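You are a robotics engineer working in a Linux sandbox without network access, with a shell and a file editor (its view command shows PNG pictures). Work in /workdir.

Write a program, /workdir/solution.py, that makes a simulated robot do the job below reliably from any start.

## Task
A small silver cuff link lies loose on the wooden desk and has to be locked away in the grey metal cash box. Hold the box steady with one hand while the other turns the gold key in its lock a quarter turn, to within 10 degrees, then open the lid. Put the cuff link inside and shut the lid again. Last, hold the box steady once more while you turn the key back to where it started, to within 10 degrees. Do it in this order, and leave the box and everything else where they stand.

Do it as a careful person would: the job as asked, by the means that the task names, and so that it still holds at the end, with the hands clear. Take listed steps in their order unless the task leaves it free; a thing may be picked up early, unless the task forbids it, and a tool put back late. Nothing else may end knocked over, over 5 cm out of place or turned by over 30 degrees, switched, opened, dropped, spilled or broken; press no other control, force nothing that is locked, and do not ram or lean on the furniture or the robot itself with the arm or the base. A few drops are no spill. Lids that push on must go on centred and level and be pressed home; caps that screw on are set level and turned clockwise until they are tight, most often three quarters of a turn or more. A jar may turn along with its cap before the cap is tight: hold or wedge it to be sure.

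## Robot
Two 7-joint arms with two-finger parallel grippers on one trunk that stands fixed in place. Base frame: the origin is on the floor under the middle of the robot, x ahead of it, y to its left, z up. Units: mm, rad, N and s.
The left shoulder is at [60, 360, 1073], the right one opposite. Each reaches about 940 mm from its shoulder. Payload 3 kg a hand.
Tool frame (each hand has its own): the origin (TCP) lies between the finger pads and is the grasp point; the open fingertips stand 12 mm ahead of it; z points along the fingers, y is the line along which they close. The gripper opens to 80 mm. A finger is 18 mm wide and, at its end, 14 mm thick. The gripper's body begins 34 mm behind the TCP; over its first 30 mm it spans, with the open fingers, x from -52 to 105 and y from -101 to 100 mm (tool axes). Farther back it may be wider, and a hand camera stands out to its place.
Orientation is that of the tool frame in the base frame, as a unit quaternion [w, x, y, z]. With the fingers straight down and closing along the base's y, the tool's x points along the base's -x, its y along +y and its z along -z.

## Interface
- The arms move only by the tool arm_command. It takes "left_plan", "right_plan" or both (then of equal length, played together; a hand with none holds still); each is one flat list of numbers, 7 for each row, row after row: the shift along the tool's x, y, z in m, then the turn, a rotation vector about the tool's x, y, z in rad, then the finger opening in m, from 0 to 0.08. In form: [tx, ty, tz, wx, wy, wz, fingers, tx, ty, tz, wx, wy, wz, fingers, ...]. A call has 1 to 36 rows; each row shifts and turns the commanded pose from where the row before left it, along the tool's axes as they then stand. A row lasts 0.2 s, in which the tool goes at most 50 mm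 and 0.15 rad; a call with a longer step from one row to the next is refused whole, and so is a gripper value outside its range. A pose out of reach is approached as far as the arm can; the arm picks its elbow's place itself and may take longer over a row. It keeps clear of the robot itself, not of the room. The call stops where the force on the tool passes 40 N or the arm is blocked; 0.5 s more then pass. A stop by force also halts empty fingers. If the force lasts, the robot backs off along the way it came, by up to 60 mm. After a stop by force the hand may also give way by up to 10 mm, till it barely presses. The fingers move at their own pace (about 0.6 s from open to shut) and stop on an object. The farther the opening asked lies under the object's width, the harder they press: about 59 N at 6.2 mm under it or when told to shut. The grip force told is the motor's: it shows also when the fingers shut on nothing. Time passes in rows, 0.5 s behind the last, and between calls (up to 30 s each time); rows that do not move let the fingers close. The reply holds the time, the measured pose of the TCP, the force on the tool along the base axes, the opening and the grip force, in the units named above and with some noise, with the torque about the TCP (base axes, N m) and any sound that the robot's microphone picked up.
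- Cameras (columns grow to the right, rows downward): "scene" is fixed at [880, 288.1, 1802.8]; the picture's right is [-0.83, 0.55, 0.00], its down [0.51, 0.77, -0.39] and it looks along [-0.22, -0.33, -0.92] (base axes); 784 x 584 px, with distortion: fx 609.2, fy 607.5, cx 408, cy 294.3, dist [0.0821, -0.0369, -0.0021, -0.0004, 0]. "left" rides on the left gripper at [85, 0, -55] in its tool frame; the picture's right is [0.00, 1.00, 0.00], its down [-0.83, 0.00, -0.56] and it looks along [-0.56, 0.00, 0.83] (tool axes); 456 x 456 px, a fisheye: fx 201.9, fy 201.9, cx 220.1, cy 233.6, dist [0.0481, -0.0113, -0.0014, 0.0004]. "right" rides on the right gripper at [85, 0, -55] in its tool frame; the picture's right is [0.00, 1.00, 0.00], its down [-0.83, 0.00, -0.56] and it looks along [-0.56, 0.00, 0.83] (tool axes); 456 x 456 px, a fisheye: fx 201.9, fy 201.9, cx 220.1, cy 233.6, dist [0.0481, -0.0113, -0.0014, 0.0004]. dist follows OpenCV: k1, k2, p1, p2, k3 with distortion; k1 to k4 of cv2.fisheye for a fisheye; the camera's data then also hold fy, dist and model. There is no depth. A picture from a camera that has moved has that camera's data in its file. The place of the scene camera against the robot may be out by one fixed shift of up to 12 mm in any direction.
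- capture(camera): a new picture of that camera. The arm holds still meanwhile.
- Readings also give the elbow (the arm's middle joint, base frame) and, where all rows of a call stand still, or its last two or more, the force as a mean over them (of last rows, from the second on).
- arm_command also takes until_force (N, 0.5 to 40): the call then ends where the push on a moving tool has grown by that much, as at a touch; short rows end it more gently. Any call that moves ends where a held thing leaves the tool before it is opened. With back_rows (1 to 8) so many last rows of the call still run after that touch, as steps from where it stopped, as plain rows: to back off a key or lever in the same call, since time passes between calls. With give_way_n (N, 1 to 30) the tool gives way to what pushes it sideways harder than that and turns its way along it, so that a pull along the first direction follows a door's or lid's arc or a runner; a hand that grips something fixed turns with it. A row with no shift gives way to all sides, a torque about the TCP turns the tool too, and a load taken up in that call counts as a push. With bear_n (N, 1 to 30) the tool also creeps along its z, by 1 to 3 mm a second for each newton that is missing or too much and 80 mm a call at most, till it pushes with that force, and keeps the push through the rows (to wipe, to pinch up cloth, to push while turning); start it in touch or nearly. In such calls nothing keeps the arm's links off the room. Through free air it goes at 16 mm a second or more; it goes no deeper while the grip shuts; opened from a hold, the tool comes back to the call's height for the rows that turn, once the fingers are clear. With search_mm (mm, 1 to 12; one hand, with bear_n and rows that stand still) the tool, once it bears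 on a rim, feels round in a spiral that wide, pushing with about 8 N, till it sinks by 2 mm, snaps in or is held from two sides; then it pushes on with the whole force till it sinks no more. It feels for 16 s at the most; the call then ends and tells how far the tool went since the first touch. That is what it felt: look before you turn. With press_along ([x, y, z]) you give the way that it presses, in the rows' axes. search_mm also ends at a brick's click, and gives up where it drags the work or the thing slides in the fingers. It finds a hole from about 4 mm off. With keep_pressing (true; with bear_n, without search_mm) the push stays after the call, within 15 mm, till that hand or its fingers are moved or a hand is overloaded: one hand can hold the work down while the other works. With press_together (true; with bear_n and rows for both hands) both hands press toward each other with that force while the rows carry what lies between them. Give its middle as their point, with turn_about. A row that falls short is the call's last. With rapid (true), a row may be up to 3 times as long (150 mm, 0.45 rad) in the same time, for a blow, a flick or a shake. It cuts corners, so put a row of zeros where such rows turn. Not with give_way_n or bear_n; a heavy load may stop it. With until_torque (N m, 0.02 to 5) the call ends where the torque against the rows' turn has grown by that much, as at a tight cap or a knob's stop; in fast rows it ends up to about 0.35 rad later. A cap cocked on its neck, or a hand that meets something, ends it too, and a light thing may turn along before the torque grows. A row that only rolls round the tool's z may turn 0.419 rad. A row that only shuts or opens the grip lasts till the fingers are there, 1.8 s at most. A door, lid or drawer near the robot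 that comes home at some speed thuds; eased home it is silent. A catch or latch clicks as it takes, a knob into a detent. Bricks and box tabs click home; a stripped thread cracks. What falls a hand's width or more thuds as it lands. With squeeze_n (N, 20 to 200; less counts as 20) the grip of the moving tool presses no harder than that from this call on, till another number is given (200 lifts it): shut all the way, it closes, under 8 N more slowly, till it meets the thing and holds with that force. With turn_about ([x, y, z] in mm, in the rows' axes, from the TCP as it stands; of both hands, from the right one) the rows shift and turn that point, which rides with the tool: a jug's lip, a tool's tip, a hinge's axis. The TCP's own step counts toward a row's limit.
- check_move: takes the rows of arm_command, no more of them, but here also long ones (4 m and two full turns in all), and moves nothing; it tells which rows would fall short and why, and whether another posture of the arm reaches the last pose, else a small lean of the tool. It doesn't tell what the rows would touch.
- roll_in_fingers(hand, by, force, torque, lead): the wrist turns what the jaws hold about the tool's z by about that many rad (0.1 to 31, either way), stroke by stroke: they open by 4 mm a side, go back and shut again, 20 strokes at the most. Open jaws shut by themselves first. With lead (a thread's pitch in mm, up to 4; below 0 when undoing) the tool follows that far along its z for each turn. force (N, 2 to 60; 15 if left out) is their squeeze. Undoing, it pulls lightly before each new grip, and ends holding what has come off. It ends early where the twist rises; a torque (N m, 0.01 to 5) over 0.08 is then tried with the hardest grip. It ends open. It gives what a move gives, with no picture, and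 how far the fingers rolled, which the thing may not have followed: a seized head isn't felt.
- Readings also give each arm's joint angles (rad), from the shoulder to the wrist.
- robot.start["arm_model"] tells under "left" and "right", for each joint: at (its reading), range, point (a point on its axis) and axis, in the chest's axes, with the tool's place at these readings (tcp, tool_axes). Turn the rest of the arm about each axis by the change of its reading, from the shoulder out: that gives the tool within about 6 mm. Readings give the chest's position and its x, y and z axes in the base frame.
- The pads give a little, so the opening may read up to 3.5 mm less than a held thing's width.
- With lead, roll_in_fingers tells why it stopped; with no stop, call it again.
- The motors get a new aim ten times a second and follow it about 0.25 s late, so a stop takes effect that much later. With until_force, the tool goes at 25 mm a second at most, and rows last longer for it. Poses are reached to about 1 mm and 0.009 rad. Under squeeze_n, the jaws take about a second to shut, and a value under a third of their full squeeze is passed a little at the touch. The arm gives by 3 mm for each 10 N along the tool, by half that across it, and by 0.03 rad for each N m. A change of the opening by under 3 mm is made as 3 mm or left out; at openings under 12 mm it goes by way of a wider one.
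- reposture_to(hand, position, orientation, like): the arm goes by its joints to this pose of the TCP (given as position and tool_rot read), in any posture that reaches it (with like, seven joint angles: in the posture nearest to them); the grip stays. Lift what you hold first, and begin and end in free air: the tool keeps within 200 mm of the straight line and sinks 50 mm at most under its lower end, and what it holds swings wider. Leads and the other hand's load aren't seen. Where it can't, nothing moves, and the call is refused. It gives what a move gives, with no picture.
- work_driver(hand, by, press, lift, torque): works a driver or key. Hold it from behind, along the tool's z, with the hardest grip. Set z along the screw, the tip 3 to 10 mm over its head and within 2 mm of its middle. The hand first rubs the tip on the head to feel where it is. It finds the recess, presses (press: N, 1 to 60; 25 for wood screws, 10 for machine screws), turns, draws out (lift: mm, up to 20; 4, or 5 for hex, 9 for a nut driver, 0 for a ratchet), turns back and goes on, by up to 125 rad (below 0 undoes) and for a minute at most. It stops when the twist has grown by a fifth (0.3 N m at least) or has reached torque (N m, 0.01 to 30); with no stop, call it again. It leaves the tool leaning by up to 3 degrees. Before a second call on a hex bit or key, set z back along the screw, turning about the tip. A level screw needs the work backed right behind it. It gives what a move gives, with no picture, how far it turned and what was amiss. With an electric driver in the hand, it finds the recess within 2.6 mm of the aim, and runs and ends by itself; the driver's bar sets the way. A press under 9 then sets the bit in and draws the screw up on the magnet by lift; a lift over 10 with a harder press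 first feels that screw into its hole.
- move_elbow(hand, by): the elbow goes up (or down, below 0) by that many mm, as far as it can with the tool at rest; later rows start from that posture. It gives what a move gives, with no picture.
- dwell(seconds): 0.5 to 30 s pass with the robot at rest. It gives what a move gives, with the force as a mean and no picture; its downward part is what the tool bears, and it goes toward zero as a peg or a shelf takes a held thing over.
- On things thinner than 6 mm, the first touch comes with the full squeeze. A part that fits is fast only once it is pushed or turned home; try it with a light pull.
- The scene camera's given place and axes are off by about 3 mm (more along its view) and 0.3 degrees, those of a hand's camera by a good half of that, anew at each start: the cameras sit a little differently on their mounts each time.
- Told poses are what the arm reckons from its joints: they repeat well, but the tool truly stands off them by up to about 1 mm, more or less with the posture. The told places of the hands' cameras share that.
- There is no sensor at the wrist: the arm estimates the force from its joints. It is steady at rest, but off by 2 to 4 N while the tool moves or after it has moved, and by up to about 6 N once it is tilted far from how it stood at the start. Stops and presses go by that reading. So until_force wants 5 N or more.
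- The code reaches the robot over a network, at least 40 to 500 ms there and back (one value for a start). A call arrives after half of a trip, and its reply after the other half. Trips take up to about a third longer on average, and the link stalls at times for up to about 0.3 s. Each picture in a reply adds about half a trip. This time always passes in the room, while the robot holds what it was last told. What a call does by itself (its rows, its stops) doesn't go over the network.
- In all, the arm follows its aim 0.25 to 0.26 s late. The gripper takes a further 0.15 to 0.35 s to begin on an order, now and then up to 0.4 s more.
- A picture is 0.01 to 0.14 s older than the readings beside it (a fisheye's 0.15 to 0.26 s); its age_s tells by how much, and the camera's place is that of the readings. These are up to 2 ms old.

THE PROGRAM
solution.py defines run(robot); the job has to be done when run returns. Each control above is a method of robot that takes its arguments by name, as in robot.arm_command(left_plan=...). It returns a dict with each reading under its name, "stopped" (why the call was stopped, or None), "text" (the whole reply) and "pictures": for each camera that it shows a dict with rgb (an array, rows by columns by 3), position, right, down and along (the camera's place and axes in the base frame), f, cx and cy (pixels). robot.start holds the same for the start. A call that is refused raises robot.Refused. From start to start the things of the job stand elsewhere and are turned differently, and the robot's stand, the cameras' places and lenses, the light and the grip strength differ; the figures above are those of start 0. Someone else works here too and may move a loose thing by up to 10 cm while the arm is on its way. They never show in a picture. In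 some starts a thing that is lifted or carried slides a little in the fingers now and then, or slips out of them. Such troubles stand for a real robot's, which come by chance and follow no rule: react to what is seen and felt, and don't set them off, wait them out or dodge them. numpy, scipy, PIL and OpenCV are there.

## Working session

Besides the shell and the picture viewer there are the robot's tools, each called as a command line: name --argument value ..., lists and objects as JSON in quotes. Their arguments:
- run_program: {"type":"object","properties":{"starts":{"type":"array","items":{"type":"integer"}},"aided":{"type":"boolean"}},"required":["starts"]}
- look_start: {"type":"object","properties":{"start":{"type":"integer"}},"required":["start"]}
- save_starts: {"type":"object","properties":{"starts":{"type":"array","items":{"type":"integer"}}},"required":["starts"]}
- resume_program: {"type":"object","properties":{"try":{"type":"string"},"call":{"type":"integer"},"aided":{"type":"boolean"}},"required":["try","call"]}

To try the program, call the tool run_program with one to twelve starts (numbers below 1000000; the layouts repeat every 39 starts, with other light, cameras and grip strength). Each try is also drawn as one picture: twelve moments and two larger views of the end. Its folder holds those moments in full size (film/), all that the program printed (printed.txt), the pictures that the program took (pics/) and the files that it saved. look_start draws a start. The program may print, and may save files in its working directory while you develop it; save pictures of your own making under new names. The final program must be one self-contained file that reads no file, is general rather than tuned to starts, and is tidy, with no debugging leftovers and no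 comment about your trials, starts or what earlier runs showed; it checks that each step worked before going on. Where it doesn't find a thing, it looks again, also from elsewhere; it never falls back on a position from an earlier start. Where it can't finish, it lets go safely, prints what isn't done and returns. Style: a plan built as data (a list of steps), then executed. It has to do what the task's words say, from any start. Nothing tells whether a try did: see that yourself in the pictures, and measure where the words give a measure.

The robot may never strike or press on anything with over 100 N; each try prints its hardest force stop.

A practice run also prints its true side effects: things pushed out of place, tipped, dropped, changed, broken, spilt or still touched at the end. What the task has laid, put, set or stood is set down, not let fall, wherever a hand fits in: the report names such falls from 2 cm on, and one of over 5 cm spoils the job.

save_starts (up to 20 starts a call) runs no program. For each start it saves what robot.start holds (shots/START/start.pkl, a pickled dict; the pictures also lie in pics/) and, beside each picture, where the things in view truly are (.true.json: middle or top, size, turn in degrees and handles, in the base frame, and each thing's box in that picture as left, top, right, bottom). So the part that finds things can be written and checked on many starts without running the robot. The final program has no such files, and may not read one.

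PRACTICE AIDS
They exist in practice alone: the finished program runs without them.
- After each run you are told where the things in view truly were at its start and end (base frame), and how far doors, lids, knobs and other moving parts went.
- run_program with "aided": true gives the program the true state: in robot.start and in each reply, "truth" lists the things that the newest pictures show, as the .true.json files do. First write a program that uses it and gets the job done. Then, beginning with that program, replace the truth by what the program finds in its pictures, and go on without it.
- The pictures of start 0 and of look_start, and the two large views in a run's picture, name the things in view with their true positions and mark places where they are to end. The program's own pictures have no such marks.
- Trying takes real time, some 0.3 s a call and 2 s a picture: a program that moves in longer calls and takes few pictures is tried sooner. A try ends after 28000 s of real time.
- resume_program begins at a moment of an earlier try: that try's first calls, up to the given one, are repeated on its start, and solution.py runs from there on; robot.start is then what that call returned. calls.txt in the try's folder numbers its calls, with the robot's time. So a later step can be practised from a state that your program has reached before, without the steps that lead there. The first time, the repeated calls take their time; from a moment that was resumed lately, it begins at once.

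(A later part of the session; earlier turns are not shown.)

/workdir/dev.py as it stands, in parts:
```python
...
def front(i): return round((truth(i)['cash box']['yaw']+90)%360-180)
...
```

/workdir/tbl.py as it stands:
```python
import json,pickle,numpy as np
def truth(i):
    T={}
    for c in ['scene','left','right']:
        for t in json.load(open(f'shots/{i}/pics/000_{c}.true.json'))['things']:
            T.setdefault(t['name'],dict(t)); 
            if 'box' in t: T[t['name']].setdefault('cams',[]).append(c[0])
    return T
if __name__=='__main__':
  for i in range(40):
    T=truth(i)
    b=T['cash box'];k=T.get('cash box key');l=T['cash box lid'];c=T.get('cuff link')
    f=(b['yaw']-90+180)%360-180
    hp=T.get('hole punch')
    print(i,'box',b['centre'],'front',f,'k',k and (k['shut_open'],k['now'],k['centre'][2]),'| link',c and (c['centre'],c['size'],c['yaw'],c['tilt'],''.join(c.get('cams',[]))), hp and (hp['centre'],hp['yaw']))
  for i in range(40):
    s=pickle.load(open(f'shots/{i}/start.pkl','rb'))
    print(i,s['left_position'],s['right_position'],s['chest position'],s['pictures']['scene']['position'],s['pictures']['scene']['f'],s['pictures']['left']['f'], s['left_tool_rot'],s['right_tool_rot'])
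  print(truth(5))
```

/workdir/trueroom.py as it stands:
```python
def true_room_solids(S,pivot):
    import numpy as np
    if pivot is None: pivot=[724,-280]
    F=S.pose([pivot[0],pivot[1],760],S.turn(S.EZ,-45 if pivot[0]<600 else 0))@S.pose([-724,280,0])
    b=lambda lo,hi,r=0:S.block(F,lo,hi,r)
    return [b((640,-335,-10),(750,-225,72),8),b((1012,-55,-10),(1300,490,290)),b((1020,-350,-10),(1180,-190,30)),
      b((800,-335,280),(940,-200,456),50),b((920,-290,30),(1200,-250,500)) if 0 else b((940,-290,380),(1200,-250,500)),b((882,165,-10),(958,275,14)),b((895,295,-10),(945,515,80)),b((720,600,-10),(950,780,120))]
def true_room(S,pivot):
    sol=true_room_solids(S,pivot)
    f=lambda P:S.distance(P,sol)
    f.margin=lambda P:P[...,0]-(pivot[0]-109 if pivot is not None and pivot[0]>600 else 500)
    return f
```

run_program --starts '[234473,83786,136968,499593,243218,867835,157040,942253,599427,320123]'

```text
start 234473: the program ran to its end; ended at 292 s after 147 calls; force stops 0; side effects: none; picture: runs/038_start234473/film.png
truly, at the start (base frame, mm): cash box middle [741.0, 14.0, 787.0], turned 65.0 degrees; cash box key middle [829.0, -27.0, 793.0], turned to 0.0 degrees (shut 0.0, open 90.0); cash box lid middle [743.0, 13.0, 837.0], turned to -0.0 degrees (shut 0.0, open 105.0); cuff link middle [659.0, 454.0, 768.0], turned 103.0 degrees; hole punch lever middle [685.0, -280.0, 818.0], turned to -0.0 degrees (shut 0.0, open 16.0); hole punch middle [695.0, -280.0, 779.0], turned -90.0 degrees
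truly, at the end (base frame, mm): cash box middle [741.0, 14.0, 787.0], turned 65.0 degrees; cash box key middle [830.0, -27.0, 793.0], turned to 45.7 degrees (shut 0.0, open 90.0); cash box lid middle [743.0, 13.0, 837.0], turned to -0.0 degrees (shut 0.0, open 105.0); cuff link middle [659.0, 454.0, 768.0], turned 103.0 degrees; hole punch lever middle [685.0, -280.0, 818.0], turned to -0.0 degrees (shut 0.0, open 16.0)
truly, parts that move: cash box key turns from 0 (shut) to 90 (open) degrees: 0 at the start, 0 to 45.7 on the way, 45.7 at the end; cash box lid turns from 0 (shut) to 105 (open) degrees: -0 at the start, -0 to -0 on the way, -0 at the end; hole punch lever turns from 0 (shut) to 16 (open) degrees: -0 at the start, -0 to -0 on the way, -0 at the end; adding machine plus key slides from 0 (shut) to 4 (open) mm: -0 at the start, -0 to -0 on the way, -0 at the end; adding machine minus key slides from 0 (shut) to 4 (open) mm: -0 at the start, -0 to -0 on the way, -0 at the end; adding machine times key slides from 0 (shut) to 4 (open) mm: -0 at the start, -0 to -0 on the way, -0 at the end; adding machine three key slides from 0 (shut) to 4 (open) mm: -0 at the start, -0 to -0 on the way, -0 at the end; adding machine clear key slides from 0 (shut) to 4 (open) mm: -0 at the start, -0 to -0 on the way, -0 at the end
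Trying to turn the key a quarter turn: no arm reaches the key
Trying to turn the key a quarter turn: no arm reaches the key
Trying to turn the key a quarter turn: no arm reaches the key
Trying to turn the key a quarter turn: no arm reaches the key
Not done: turn the key a quarter turn; open the lid; put the cuff link in the box; shut the lid; find the key again; turn the key back; clear the hands

start 83786: the program ran to its end; ended at 838 s after 487 calls; force stops 0; side effects: none; picture: runs/038_start83786/film.png
truly, at the start (base frame, mm): cash box middle [866.0, -5.0, 786.0], turned 158.0 degrees; cash box key middle [903.0, 85.0, 793.0], turned to 0.0 degrees (shut 0.0, open 90.0); cash box lid middle [866.0, -3.0, 836.0], turned to -0.0 degrees (shut 0.0, open 105.0); cuff link middle [684.0, 196.0, 768.0], turned -38.0 degrees; hole punch lever middle [685.0, -280.0, 818.0], turned to -0.0 degrees (shut 0.0, open 16.0); gift receipt card middle [760.0, 200.0, 760.0], turned -93.0 degrees; invoice card middle [760.0, 345.0, 760.0], turned -86.0 degrees; hole punch middle [695.0, -280.0, 779.0], turned -90.0 degrees
truly, at the end (base frame, mm): cash box middle [869.0, -15.0, 787.0], turned 152.0 degrees; cash box key middle [915.0, 71.0, 793.0], turned to 0.0 degrees (shut 0.0, open 90.0); cash box lid middle [870.0, -13.0, 836.0], turned to -0.0 degrees (shut 0.0, open 105.0); hole punch lever middle [685.0, -280.0, 818.0], turned to -0.0 degrees (shut 0.0, open 16.0)
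truly, parts that move: cash box key turns from 0 (shut) to 90 (open) degrees: 0 at the start, 0 to 90 on the way, 0 at the end; cash box lid turns from 0 (shut) to 105 (open) degrees: -0 at the start, -0 to 55.2 on the way, -0 at the end; hole punch lever turns from 0 (shut) to 16 (open) degrees: -0 at the start, -0 to -0 on the way, -0 at the end; old cards drawer slides from 0 (shut) to 150 (open) mm: 0 at the start, 0 to 0 on the way, 0 at the end; spare drawer slides from 0 (shut) to 150 (open) mm: 0 at the start, 0 to 0 on the way, 0 at the end; pins drawer slides from 0 (shut) to 150 (open) mm: 0 at the start, 0 to 0 on the way, 0 at the end; lipsticks drawer slides from 0 (shut) to 150 (open) mm: 0 at the start, 0 to 0 on the way, 0 at the end; adding machine plus key slides from 0 (shut) to 4 (open) mm: -0 at the start, -0 to -0 on the way, -0 at the end
The cuff link is locked away.

start 136968: the program ran to its end; ended at 802 s after 429 calls; force stops 0; side effects: none; picture: runs/038_start136968/film.png
truly, at the start (base frame, mm): cash box middle [793.0, 6.0, 786.0], turned -151.0 degrees; cash box key middle [746.0, 91.0, 793.0], turned to 0.0 degrees (shut 0.0, open 90.0); cash box lid middle [792.0, 8.0, 836.0], turned to -0.0 degrees (shut 0.0, open 105.0); cuff link middle [663.0, 377.0, 768.0], turned -128.0 degrees; hole punch lever middle [685.0, -280.0, 818.0], turned to -0.0 degrees (shut 0.0, open 16.0)
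truly, at the end (base frame, mm): cash box middle [793.0, 6.0, 787.0], turned -151.0 degrees; cash box key middle [747.0, 91.0, 793.0], turned to 0.0 degrees (shut 0.0, open 90.0); cash box lid middle [792.0, 8.0, 836.0], turned to -0.0 degrees (shut 0.0, open 105.0); cuff link middle [756.0, 16.0, 772.0], turned -114.0 degrees; hole punch lever middle [685.0, -280.0, 818.0], turned to -0.0 degrees (shut 0.0, open 16.0)
truly, parts that move: cash box key turns from 0 (shut) to 90 (open) degrees: 0 at the start, 0 to 90 on the way, 0 at the end; cash box lid turns from 0 (shut) to 105 (open) degrees: -0 at the start, -0 to 105 on the way, -0 at the end; hole punch lever turns from 0 (shut) to 16 (open) degrees: -0 at the start, -0 to -0 on the way, -0 at the end; adding machine plus key slides from 0 (shut) to 4 (open) mm: -0 at the start, -0 to -0 on the way, -0 at the end; adding machine minus key slides from 0 (shut) to 4 (open) mm: -0 at the start, -0 to -0 on the way, -0 at the end; adding machine times key slides from 0 (shut) to 4 (open) mm: -0 at the start, -0 to -0 on the way, -0 at the end; adding machine clear key slides from 0 (shut) to 4 (open) mm: -0 at the start, -0 to -0 on the way, -0 at the end; adding machine three key slides from 0 (shut) to 4 (open) mm: -0 at the start, -0 to -0 on the way, -0 at the end
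The cuff link is locked away.

start 499593: the program ran to its end; ended at 711 s after 421 calls; force stops 0; side effects: none; picture: runs/038_start499593/film.png
truly, at the start (base frame, mm): cash box middle [809.0, -27.0, 786.0], turned 19.0 degrees; cash box key middle [841.0, -119.0, 793.0], turned to 0.0 degrees (shut 0.0, open 90.0); cash box lid middle [810.0, -29.0, 836.0], turned to -0.0 degrees (shut 0.0, open 105.0); cuff link middle [636.0, 118.0, 768.0], turned -138.0 degrees; hole punch lever middle [685.0, -280.0, 818.0], turned to -0.0 degrees (shut 0.0, open 16.0); hole punch middle [695.0, -280.0, 779.0], turned -90.0 degrees
truly, at the end (base frame, mm): cash box middle [809.0, -26.0, 787.0], turned 20.0 degrees; cash box key middle [842.0, -118.0, 793.0], turned to 0.0 degrees (shut 0.0, open 90.0); cash box lid middle [810.0, -28.0, 836.0], turned to -0.0 degrees (shut 0.0, open 105.0); hole punch lever middle [685.0, -280.0, 818.0], turned to -0.0 degrees (shut 0.0, open 16.0)
truly, parts that move: cash box key turns from 0 (shut) to 90 (open) degrees: 0 at the start, 0 to 90 on the way, 0 at the end; cash box lid turns from 0 (shut) to 105 (open) degrees: -0 at the start, -0 to 105 on the way, -0 at the end; hole punch lever turns from 0 (shut) to 16 (open) degrees: -0 at the start, -0 to -0 on the way, -0 at the end; top drawer slides from 0 (shut) to 315 (open) mm: 0 at the start, 0 to 0 on the way, 0 at the end; old cards drawer slides from 0 (shut) to 150 (open) mm: 0 at the start, 0 to 0 on the way, 0 at the end; blocks drawer slides from 0 (shut) to 150 (open) mm: 0 at the start, 0 to 0 on the way, 0 at the end; thread drawer slides from 0 (shut) to 150 (open) mm: 0 at the start, 0 to 0 on the way, 0 at the end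; slides drawer slides from 0 (shut) to 150 (open) mm: 0 at the start, 0 to 0 on the way, 0 at the end
The cuff link is locked away.

start 243218: the program ran to its end; ended at 682 s after 429 calls; force stops 1, the hardest at 40 N; side effects: none; picture: runs/038_start243218/film.png
truly, at the start (base frame, mm): cash box middle [866.0, -5.0, 786.0], turned 158.0 degrees; cash box key middle [903.0, 85.0, 793.0], turned to 0.0 degrees (shut 0.0, open 90.0); cash box lid middle [867.0, -3.0, 836.0], turned to -0.0 degrees (shut 0.0, open 105.0); cuff link middle [684.0, 196.0, 768.0], turned -38.0 degrees; hole punch lever middle [685.0, -280.0, 818.0], turned to -0.0 degrees (shut 0.0, open 16.0); hole punch middle [695.0, -280.0, 779.0], turned -90.0 degrees
truly, at the end (base frame, mm): cash box middle [869.0, -16.0, 787.0], turned 153.0 degrees; cash box key middle [914.0, 70.0, 793.0], turned to 0.0 degrees (shut 0.0, open 90.0); cash box lid middle [870.0, -14.0, 836.0], turned to -0.0 degrees (shut 0.0, open 105.0); hole punch lever middle [685.0, -280.0, 818.0], turned to -0.0 degrees (shut 0.0, open 16.0)
truly, parts that move: cash box key turns from 0 (shut) to 90 (open) degrees: 0 at the start, 0 to 90 on the way, 0 at the end; cash box lid turns from 0 (shut) to 105 (open) degrees: -0 at the start, -0 to 55 on the way, -0 at the end; hole punch lever turns from 0 (shut) to 16 (open) degrees: -0 at the start, -0 to -0 on the way, -0 at the end; old cards drawer slides from 0 (shut) to 150 (open) mm: 0 at the start, 0 to 0 on the way, 0 at the end; spare drawer slides from 0 (shut) to 150 (open) mm: 0 at the start, 0 to 0 on the way, 0 at the end; slides drawer slides from 0 (shut) to 150 (open) mm: 0 at the start, 0 to 0 on the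 way, 0 at the end; blocks drawer slides from 0 (shut) to 150 (open) mm: 0 at the start, 0 to 0 on the way, 0 at the end; desk lamp switch slides from 0 (shut) to 2 (open) mm: -0 at the start, -0 to -0 on the way, -0 at the end
The cuff link is locked away.

start 867835: the program ran to its end; ended at 553 s after 344 calls; force stops 0; side effects: none; picture: runs/038_start867835/film.png
truly, at the start (base frame, mm): cash box middle [742.0, 19.0, 786.0], turned 167.0 degrees; cash box key middle [764.0, 115.0, 793.0], turned to 0.0 degrees (shut 0.0, open 90.0); cash box lid middle [742.0, 21.0, 836.0], turned to -0.0 degrees (shut 0.0, open 105.0); cuff link middle [639.0, 507.0, 768.0], turned 122.0 degrees; hole punch lever middle [685.0, -230.0, 818.0], turned to -0.0 degrees (shut 0.0, open 16.0)
truly, at the end (base frame, mm): cash box middle [742.0, 18.0, 787.0], turned 166.0 degrees; cash box key middle [765.0, 113.0, 793.0], turned to 0.0 degrees (shut 0.0, open 90.0); cash box lid middle [742.0, 20.0, 836.0], turned to -0.0 degrees (shut 0.0, open 105.0); hole punch lever middle [685.0, -230.0, 818.0], turned to -0.0 degrees (shut 0.0, open 16.0)
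truly, parts that move: cash box key turns from 0 (shut) to 90 (open) degrees: 0 at the start, 0 to 90 on the way, 0 at the end; cash box lid turns from 0 (shut) to 105 (open) degrees: -0 at the start, -0 to 105 on the way, -0 at the end; hole punch lever turns from 0 (shut) to 16 (open) degrees: -0 at the start, -0 to -0 on the way, -0 at the end; adding machine plus key slides from 0 (shut) to 4 (open) mm: -0 at the start, -0 to -0 on the way, -0 at the end; adding machine minus key slides from 0 (shut) to 4 (open) mm: -0 at the start, -0 to -0 on the way, -0 at the end; adding machine times key slides from 0 (shut) to 4 (open) mm: -0 at the start, -0 to -0 on the way, -0 at the end; adding machine clear key slides from 0 (shut) to 4 (open) mm: -0 at the start, -0 to -0 on the way, -0 at the end; adding machine three key slides from 0 (shut) to 4 (open) mm: -0 at the start, -0 to -0 on the way, -0 at the end
The cuff link is locked away.

start 157040: the program ran to its end; ended at 496 s after 285 calls; force stops 1, the hardest at 51 N; side effects: none; picture: runs/038_start157040/film.png
truly, at the start (base frame, mm): cash box middle [840.0, 38.0, 786.0], turned -135.0 degrees; cash box key middle [772.0, 108.0, 793.0], turned to 0.0 degrees (shut 0.0, open 90.0); cash box lid middle [838.0, 40.0, 836.0], turned to -0.0 degrees (shut 0.0, open 105.0); cuff link middle [638.0, 160.0, 768.0], turned 124.0 degrees; hole punch lever middle [685.0, -230.0, 818.0], turned to -0.0 degrees (shut 0.0, open 16.0); hole punch middle [695.0, -230.0, 779.0], turned -90.0 degrees
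truly, at the end (base frame, mm): cash box middle [845.0, 39.0, 787.0], turned -137.0 degrees; cash box key middle [779.0, 111.0, 793.0], turned to 0.0 degrees (shut 0.0, open 90.0); cash box lid middle [843.0, 41.0, 836.0], turned to -0.0 degrees (shut 0.0, open 105.0); hole punch lever middle [685.0, -230.0, 818.0], turned to -0.0 degrees (shut 0.0, open 16.0)
truly, parts that move: cash box key turns from 0 (shut) to 90 (open) degrees: 0 at the start, 0 to 90 on the way, 0 at the end; cash box lid turns from 0 (shut) to 105 (open) degrees: -0 at the start, -0 to 71.2 on the way, -0 at the end; hole punch lever turns from 0 (shut) to 16 (open) degrees: -0 at the start, -0 to -0 on the way, -0 at the end; top drawer slides from 0 (shut) to 315 (open) mm: 0 at the start, 0 to 0 on the way, 0 at the end; slides drawer slides from 0 (shut) to 150 (open) mm: 0 at the start, 0 to 0 on the way, 0 at the end; blocks drawer slides from 0 (shut) to 150 (open) mm: 0 at the start, 0 to 0 on the way, 0 at the end; thread drawer slides from 0 (shut) to 150 (open) mm: 0 at the start, 0 to 0 on the way, 0 at the end; old cards drawer slides from 0 (shut) to 150 (open) mm: 0 at the start, 0 to 0 on the way, 0 at the end
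Trying to turn the key a quarter turn: it found no way there; nothing moved
Trying to turn the key back: it found no way there; nothing moved
The cuff link is locked away.

start 942253: the program ran to its end; ended at 568 s after 344 calls; force stops 0; side effects: none; picture: runs/038_start942253/film.png
truly, at the start (base frame, mm): cash box middle [738.0, -11.0, 786.0], turned -27.0 degrees; cash box key middle [694.0, -98.0, 793.0], turned to 0.0 degrees (shut 0.0, open 90.0); cash box lid middle [737.0, -13.0, 836.0], turned to -0.0 degrees (shut 0.0, open 105.0); cuff link middle [700.0, 441.0, 768.0], turned 141.0 degrees; hole punch lever middle [685.0, -280.0, 818.0], turned to -0.0 degrees (shut 0.0, open 16.0); hole punch middle [695.0, -280.0, 779.0], turned -90.0 degrees
truly, at the end (base frame, mm): cash box middle [738.0, -12.0, 787.0], turned -26.0 degrees; cash box key middle [695.0, -100.0, 793.0], turned to 0.0 degrees (shut 0.0, open 90.0); cash box lid middle [737.0, -14.0, 836.0], turned to -0.0 degrees (shut 0.0, open 105.0); hole punch lever middle [685.0, -280.0, 818.0], turned to -0.0 degrees (shut 0.0, open 16.0)
truly, parts that move: cash box key turns from 0 (shut) to 90 (open) degrees: 0 at the start, 0 to 90 on the way, 0 at the end; cash box lid turns from 0 (shut) to 105 (open) degrees: -0 at the start, -0 to 105 on the way, -0 at the end; hole punch lever turns from 0 (shut) to 16 (open) degrees: -0 at the start, -0 to -0 on the way, -0 at the end; adding machine plus key slides from 0 (shut) to 4 (open) mm: -0 at the start, -0 to -0 on the way, -0 at the end; adding machine minus key slides from 0 (shut) to 4 (open) mm: -0 at the start, -0 to -0 on the way, -0 at the end; adding machine times key slides from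 0 (shut) to 4 (open) mm: -0 at the start, -0 to -0 on the way, -0 at the end; adding machine clear key slides from 0 (shut) to 4 (open) mm: -0 at the start, -0 to -0 on the way, -0 at the end; adding machine three key slides from 0 (shut) to 4 (open) mm: -0 at the start, -0 to -0 on the way, -0 at the end
The cuff link is locked away.

start 599427: the program ran to its end; ended at 615 s after 370 calls; force stops 0; side effects: none; picture: runs/038_start599427/film.png
truly, at the start (base frame, mm): cash box middle [704.0, -29.0, 786.0], turned -22.0 degrees; cash box key middle [667.0, -119.0, 793.0], turned to 0.0 degrees (shut 0.0, open 90.0); cash box lid middle [703.0, -31.0, 836.0], turned to -0.0 degrees (shut 0.0, open 105.0); cuff link middle [649.0, 153.0, 768.0], turned 105.0 degrees; hole punch lever middle [635.0, -280.0, 818.0], turned to -0.0 degrees (shut 0.0, open 16.0); hole punch middle [645.0, -280.0, 779.0], turned -90.0 degrees
truly, at the end (base frame, mm): cash box middle [704.0, -28.0, 787.0], turned -22.0 degrees; cash box key middle [668.0, -119.0, 793.0], turned to 0.0 degrees (shut 0.0, open 90.0); cash box lid middle [703.0, -30.0, 836.0], turned to -0.0 degrees (shut 0.0, open 105.0); hole punch lever middle [635.0, -280.0, 818.0], turned to -0.0 degrees (shut 0.0, open 16.0)
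truly, parts that move: cash box key turns from 0 (shut) to 90 (open) degrees: 0 at the start, 0 to 90 on the way, 0 at the end; cash box lid turns from 0 (shut) to 105 (open) degrees: -0 at the start, -0 to 105 on the way, -0 at the end; hole punch lever turns from 0 (shut) to 16 (open) degrees: -0 at the start, -0 to -0 on the way, -0 at the end; blocks drawer slides from 0 (shut) to 150 (open) mm: 0 at the start, 0 to 0 on the way, 0 at the end; stamps drawer slides from 0 (shut) to 150 (open) mm: 0 at the start, 0 to 0 on the way, 0 at the end; slides drawer slides from 0 (shut) to 150 (open) mm: -0 at the start, -0 to -0 on the way, -0 at the end; top drawer slides from 0 (shut) to 315 (open) mm: 0 at the start, 0 to 0 on the way, 0 at the end; old cards drawer slides from 0 (shut) to 150 (open) mm: 0 at the start, 0 to 0 on the way, 0 at the end
The cuff link is locked away.

start 320123: the program ran to its end; ended at 614 s after 346 calls; force stops 0; side effects: none; picture: runs/038_start320123/film.png
truly, at the start (base frame, mm): cash box middle [764.0, 24.0, 786.0], turned -178.0 degrees; cash box key middle [761.0, 122.0, 793.0], turned to 0.0 degrees (shut 0.0, open 90.0); cash box lid middle [764.0, 27.0, 836.0], turned to -0.0 degrees (shut 0.0, open 105.0); cuff link middle [696.0, 385.0, 768.0], turned 87.0 degrees; hole punch lever middle [685.0, -280.0, 818.0], turned to -0.0 degrees (shut 0.0, open 16.0); hole punch middle [695.0, -280.0, 779.0], turned -90.0 degrees
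truly, at the end (base frame, mm): cash box middle [764.0, 22.0, 787.0], turned -179.0 degrees; cash box key middle [762.0, 120.0, 793.0], turned to 0.0 degrees (shut 0.0, open 90.0); cash box lid middle [764.0, 24.0, 836.0], turned to -0.0 degrees (shut 0.0, open 105.0); hole punch lever middle [685.0, -280.0, 818.0], turned to -0.0 degrees (shut 0.0, open 16.0)
truly, parts that move: cash box key turns from 0 (shut) to 90 (open) degrees: 0 at the start, 0 to 85 on the way, 0 at the end; cash box lid turns from 0 (shut) to 105 (open) degrees: -0 at the start, -0 to 105 on the way, -0 at the end; hole punch lever turns from 0 (shut) to 16 (open) degrees: -0 at the start, -0 to -0 on the way, -0 at the end; adding machine plus key slides from 0 (shut) to 4 (open) mm: -0 at the start, -0 to -0 on the way, -0 at the end; adding machine minus key slides from 0 (shut) to 4 (open) mm: -0 at the start, -0 to -0 on the way, -0 at the end; adding machine times key slides from 0 (shut) to 4 (open) mm: -0 at the start, -0 to -0 on the way, -0 at the end; adding machine clear key slides from 0 (shut) to 4 (open) mm: -0 at the start, -0 to -0 on the way, -0 at the end; adding machine three key slides from 0 (shut) to 4 (open) mm: -0 at the start, -0 to -0 on the way, -0 at the end
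The cuff link is locked away.
```

```bash
cd /workdir; cp solution.py solution_038.py; ls runs/038_start83786 runs/038_start83786/film; cat runs/038_start157040/printed.txt; grep -n -i "stop" runs/038_start157040/calls.txt | cut -c1-300 | head
```

```text
runs/038_start83786:
calls.txt
film
film.png
pics
printed.txt
solution.py

runs/038_start83786/film:
00_0s.png
01_37s.png
02_76s.png
03_113s.png
04_166s.png
05_232s.png
06_288s.png
07_397s.png
08_519s.png
09_641s.png
10_754s.png
11_838s.png
Trying to turn the key a quarter turn: it found no way there; nothing moved
Trying to turn the key back: it found no way there; nothing moved
The cuff link is locked away.
```

View /workdir/runs/038_start83786/film.png

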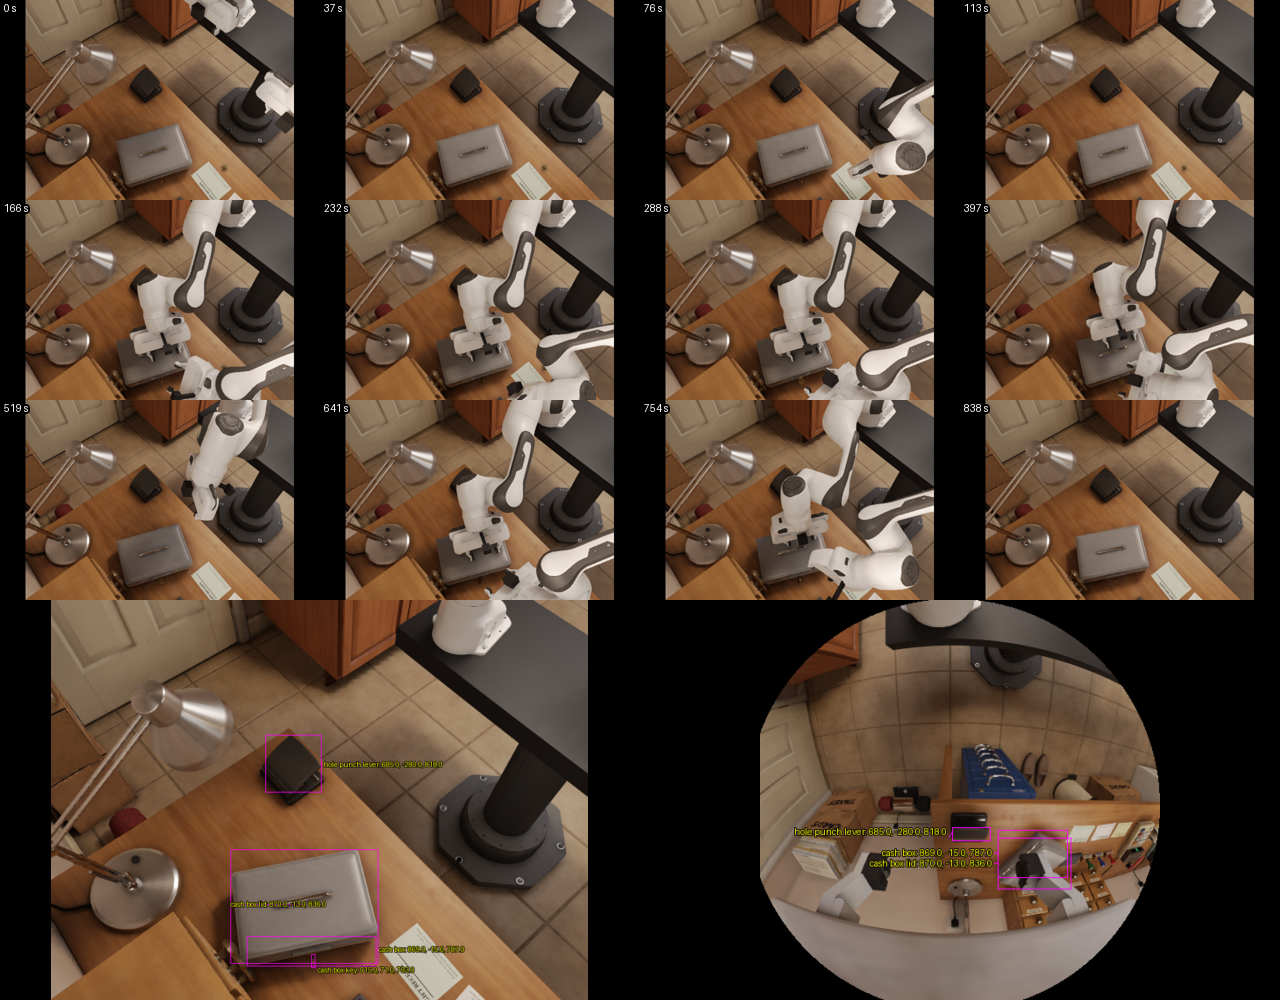

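```bash
cd /workdir; head -c 1500 runs/038_start157040/calls.txt; echo; ls runs/038_start157040/pics | head -100 | tr '\n' ' '; echo; python3 - <<'E'
from dev import *
import numpy as np
for i in range(39):
    T=truth(i); b=T['cash box']; f=front(i); c=np.array(b['centre'][:2]); k=c+98*np.array([np.cos(np.radians(f)),np.sin(np.radians(f))])
    d=[np.linalg.norm([k[0]-60,k[1]-s,280]) for s in (360,-360)]
    if abs(f)<100: print(i,c,f,k.round(),np.round(d))
E
```

```text
1 1.2 s arm_command
2 3.0 s reposture_to
3 4.2 s arm_command
4 6.1 s reposture_to
5 7.9 s reposture_to
6 8.8 s arm_command
7 9.6 s arm_command
8 9.7 s capture
9 10.9 s arm_command
10 11.7 s arm_command
11 11.8 s capture
12 13.1 s arm_command
13 13.8 s arm_command
14 13.9 s capture
15 15.1 s arm_command
16 15.9 s arm_command
17 16.0 s capture
18 17.0 s arm_command
19 17.8 s arm_command
20 17.9 s capture
21 25.1 s arm_command
22 25.9 s arm_command
23 26.0 s capture
24 27.2 s arm_command
25 28.0 s arm_command
26 28.1 s capture
27 29.3 s arm_command
28 30.1 s arm_command
29 30.2 s capture
30 31.4 s arm_command
31 32.2 s arm_command
32 32.3 s capture
33 33.3 s arm_command
34 34.1 s arm_command
35 34.2 s capture
36 40.5 s capture
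37 48.3 s reposture_to
38 50.1 s reposture_to
39 52.4 s reposture_to
40 54.4 s reposture_to
41 55.2 s arm_command
42 55.3 s capture
43 57.2 s reposture_to
44 58.8 s reposture_to
45 59.6 s arm_command
46 59.7 s capture
47 62.0 s reposture_to
48 62.8 s arm_command
49 62.8 s capture
50 66.1 s reposture_to
51 68.2 s reposture_to
52 70.2 s reposture_to
53 72.2 s reposture_to
54 73.0 s arm_command
55 73.1 s capture
56 75.7 s reposture_to
57 77.7 s reposture_to
58 79.7 s reposture_to
59 81.7 s reposture_to
60 83.8 s reposture_to
61 85.7 s reposture_to
62 86.5 s arm_command
63 86.6 s capture
64 94.7 s reposture_to
65 96.8 s reposture_to
66 98.7 s reposture_to
67 100.6 s reposture_to
68 101.8 s reposture_to
69 103.6 s arm_command
70 105.8 s arm_command
71 106.8 s a
000_left.json 000_left.png 000_right.json 000_right.png 000_scene.json 000_scene.png 009_left.json 009_left.png 013_left.json 013_left.png 016_left.json 016_left.png 019_left.json 019_left.png 023_left.json 023_left.png 027_right.json 027_right.png 030_right.json 030_right.png 033_right.json 033_right.png 037_right.json 037_right.png 040_right.json 040_right.png 041_scene.json 041_scene.png 049_left.json 049_left.png 054_left.json 054_left.png 057_left.json 057_left.png 065_left.json 065_left.png 075_left.json 075_left.png 112_left.json 112_left.png 122_left.json 122_left.png 163_left.json 163_left.png 172_left.json 172_left.png 191_left.json 191_left.png 201_left.json 201_left.png 226_left.json 226_left.png 227_scene.json 227_scene.png 234_left.json 234_left.png 257_right.json 257_right.png 258_scene.json 258_scene.png 268_left.json 268_left.png 276_left.json 276_left.png 307_left.json 307_left.png 315_left.json 315_left.png 
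1 [775. -13.] -83 [ 787. -110.] [910. 818.]
3 [809. -27.] -71 [ 841. -120.] [958. 864.]
5 [741.  14.] -25 [830. -27.] [906. 884.]
6 [723.  58.] -87 [728. -40.] [827. 792.]
7 [742.  19.] 77 [764. 114.] [796. 894.]
10 [713.   4.] -7 [810.  -8.] [881. 875.]
11 [764.  24.] 92 [761. 122.] [791. 895.]
12 [841.  75.] -94 [834. -23.] [908. 890.]
14 [866.  -5.] 68 [903.  86.] [929. 994.]
16 [750.  73.] 20 [842. 107.] [869. 953.]
17 [820. -22.] 96 [810.  75.] [849. 911.]
20 [761. -65.] 80 [778.  32.] [838. 864.]
22 [756.  36.] -92 [753. -62.] [858. 804.]
23 [792. -48.] -98 [ 778. -145.] [922. 800.]
27 [791.  97.] 12 [887. 117.] [906. 995.]
31 [718.  48.] -75 [743. -47.] [843. 802.]
33 [857. -64.] 81 [872.  33.] [919. 945.]
34 [733.  40.] 39 [809. 102.] [840. 923.]
37 [831.  22.] -87 [836. -76.] [933. 873.]
38 [796.  59.] -94 [789. -39.] [877. 845.]
```

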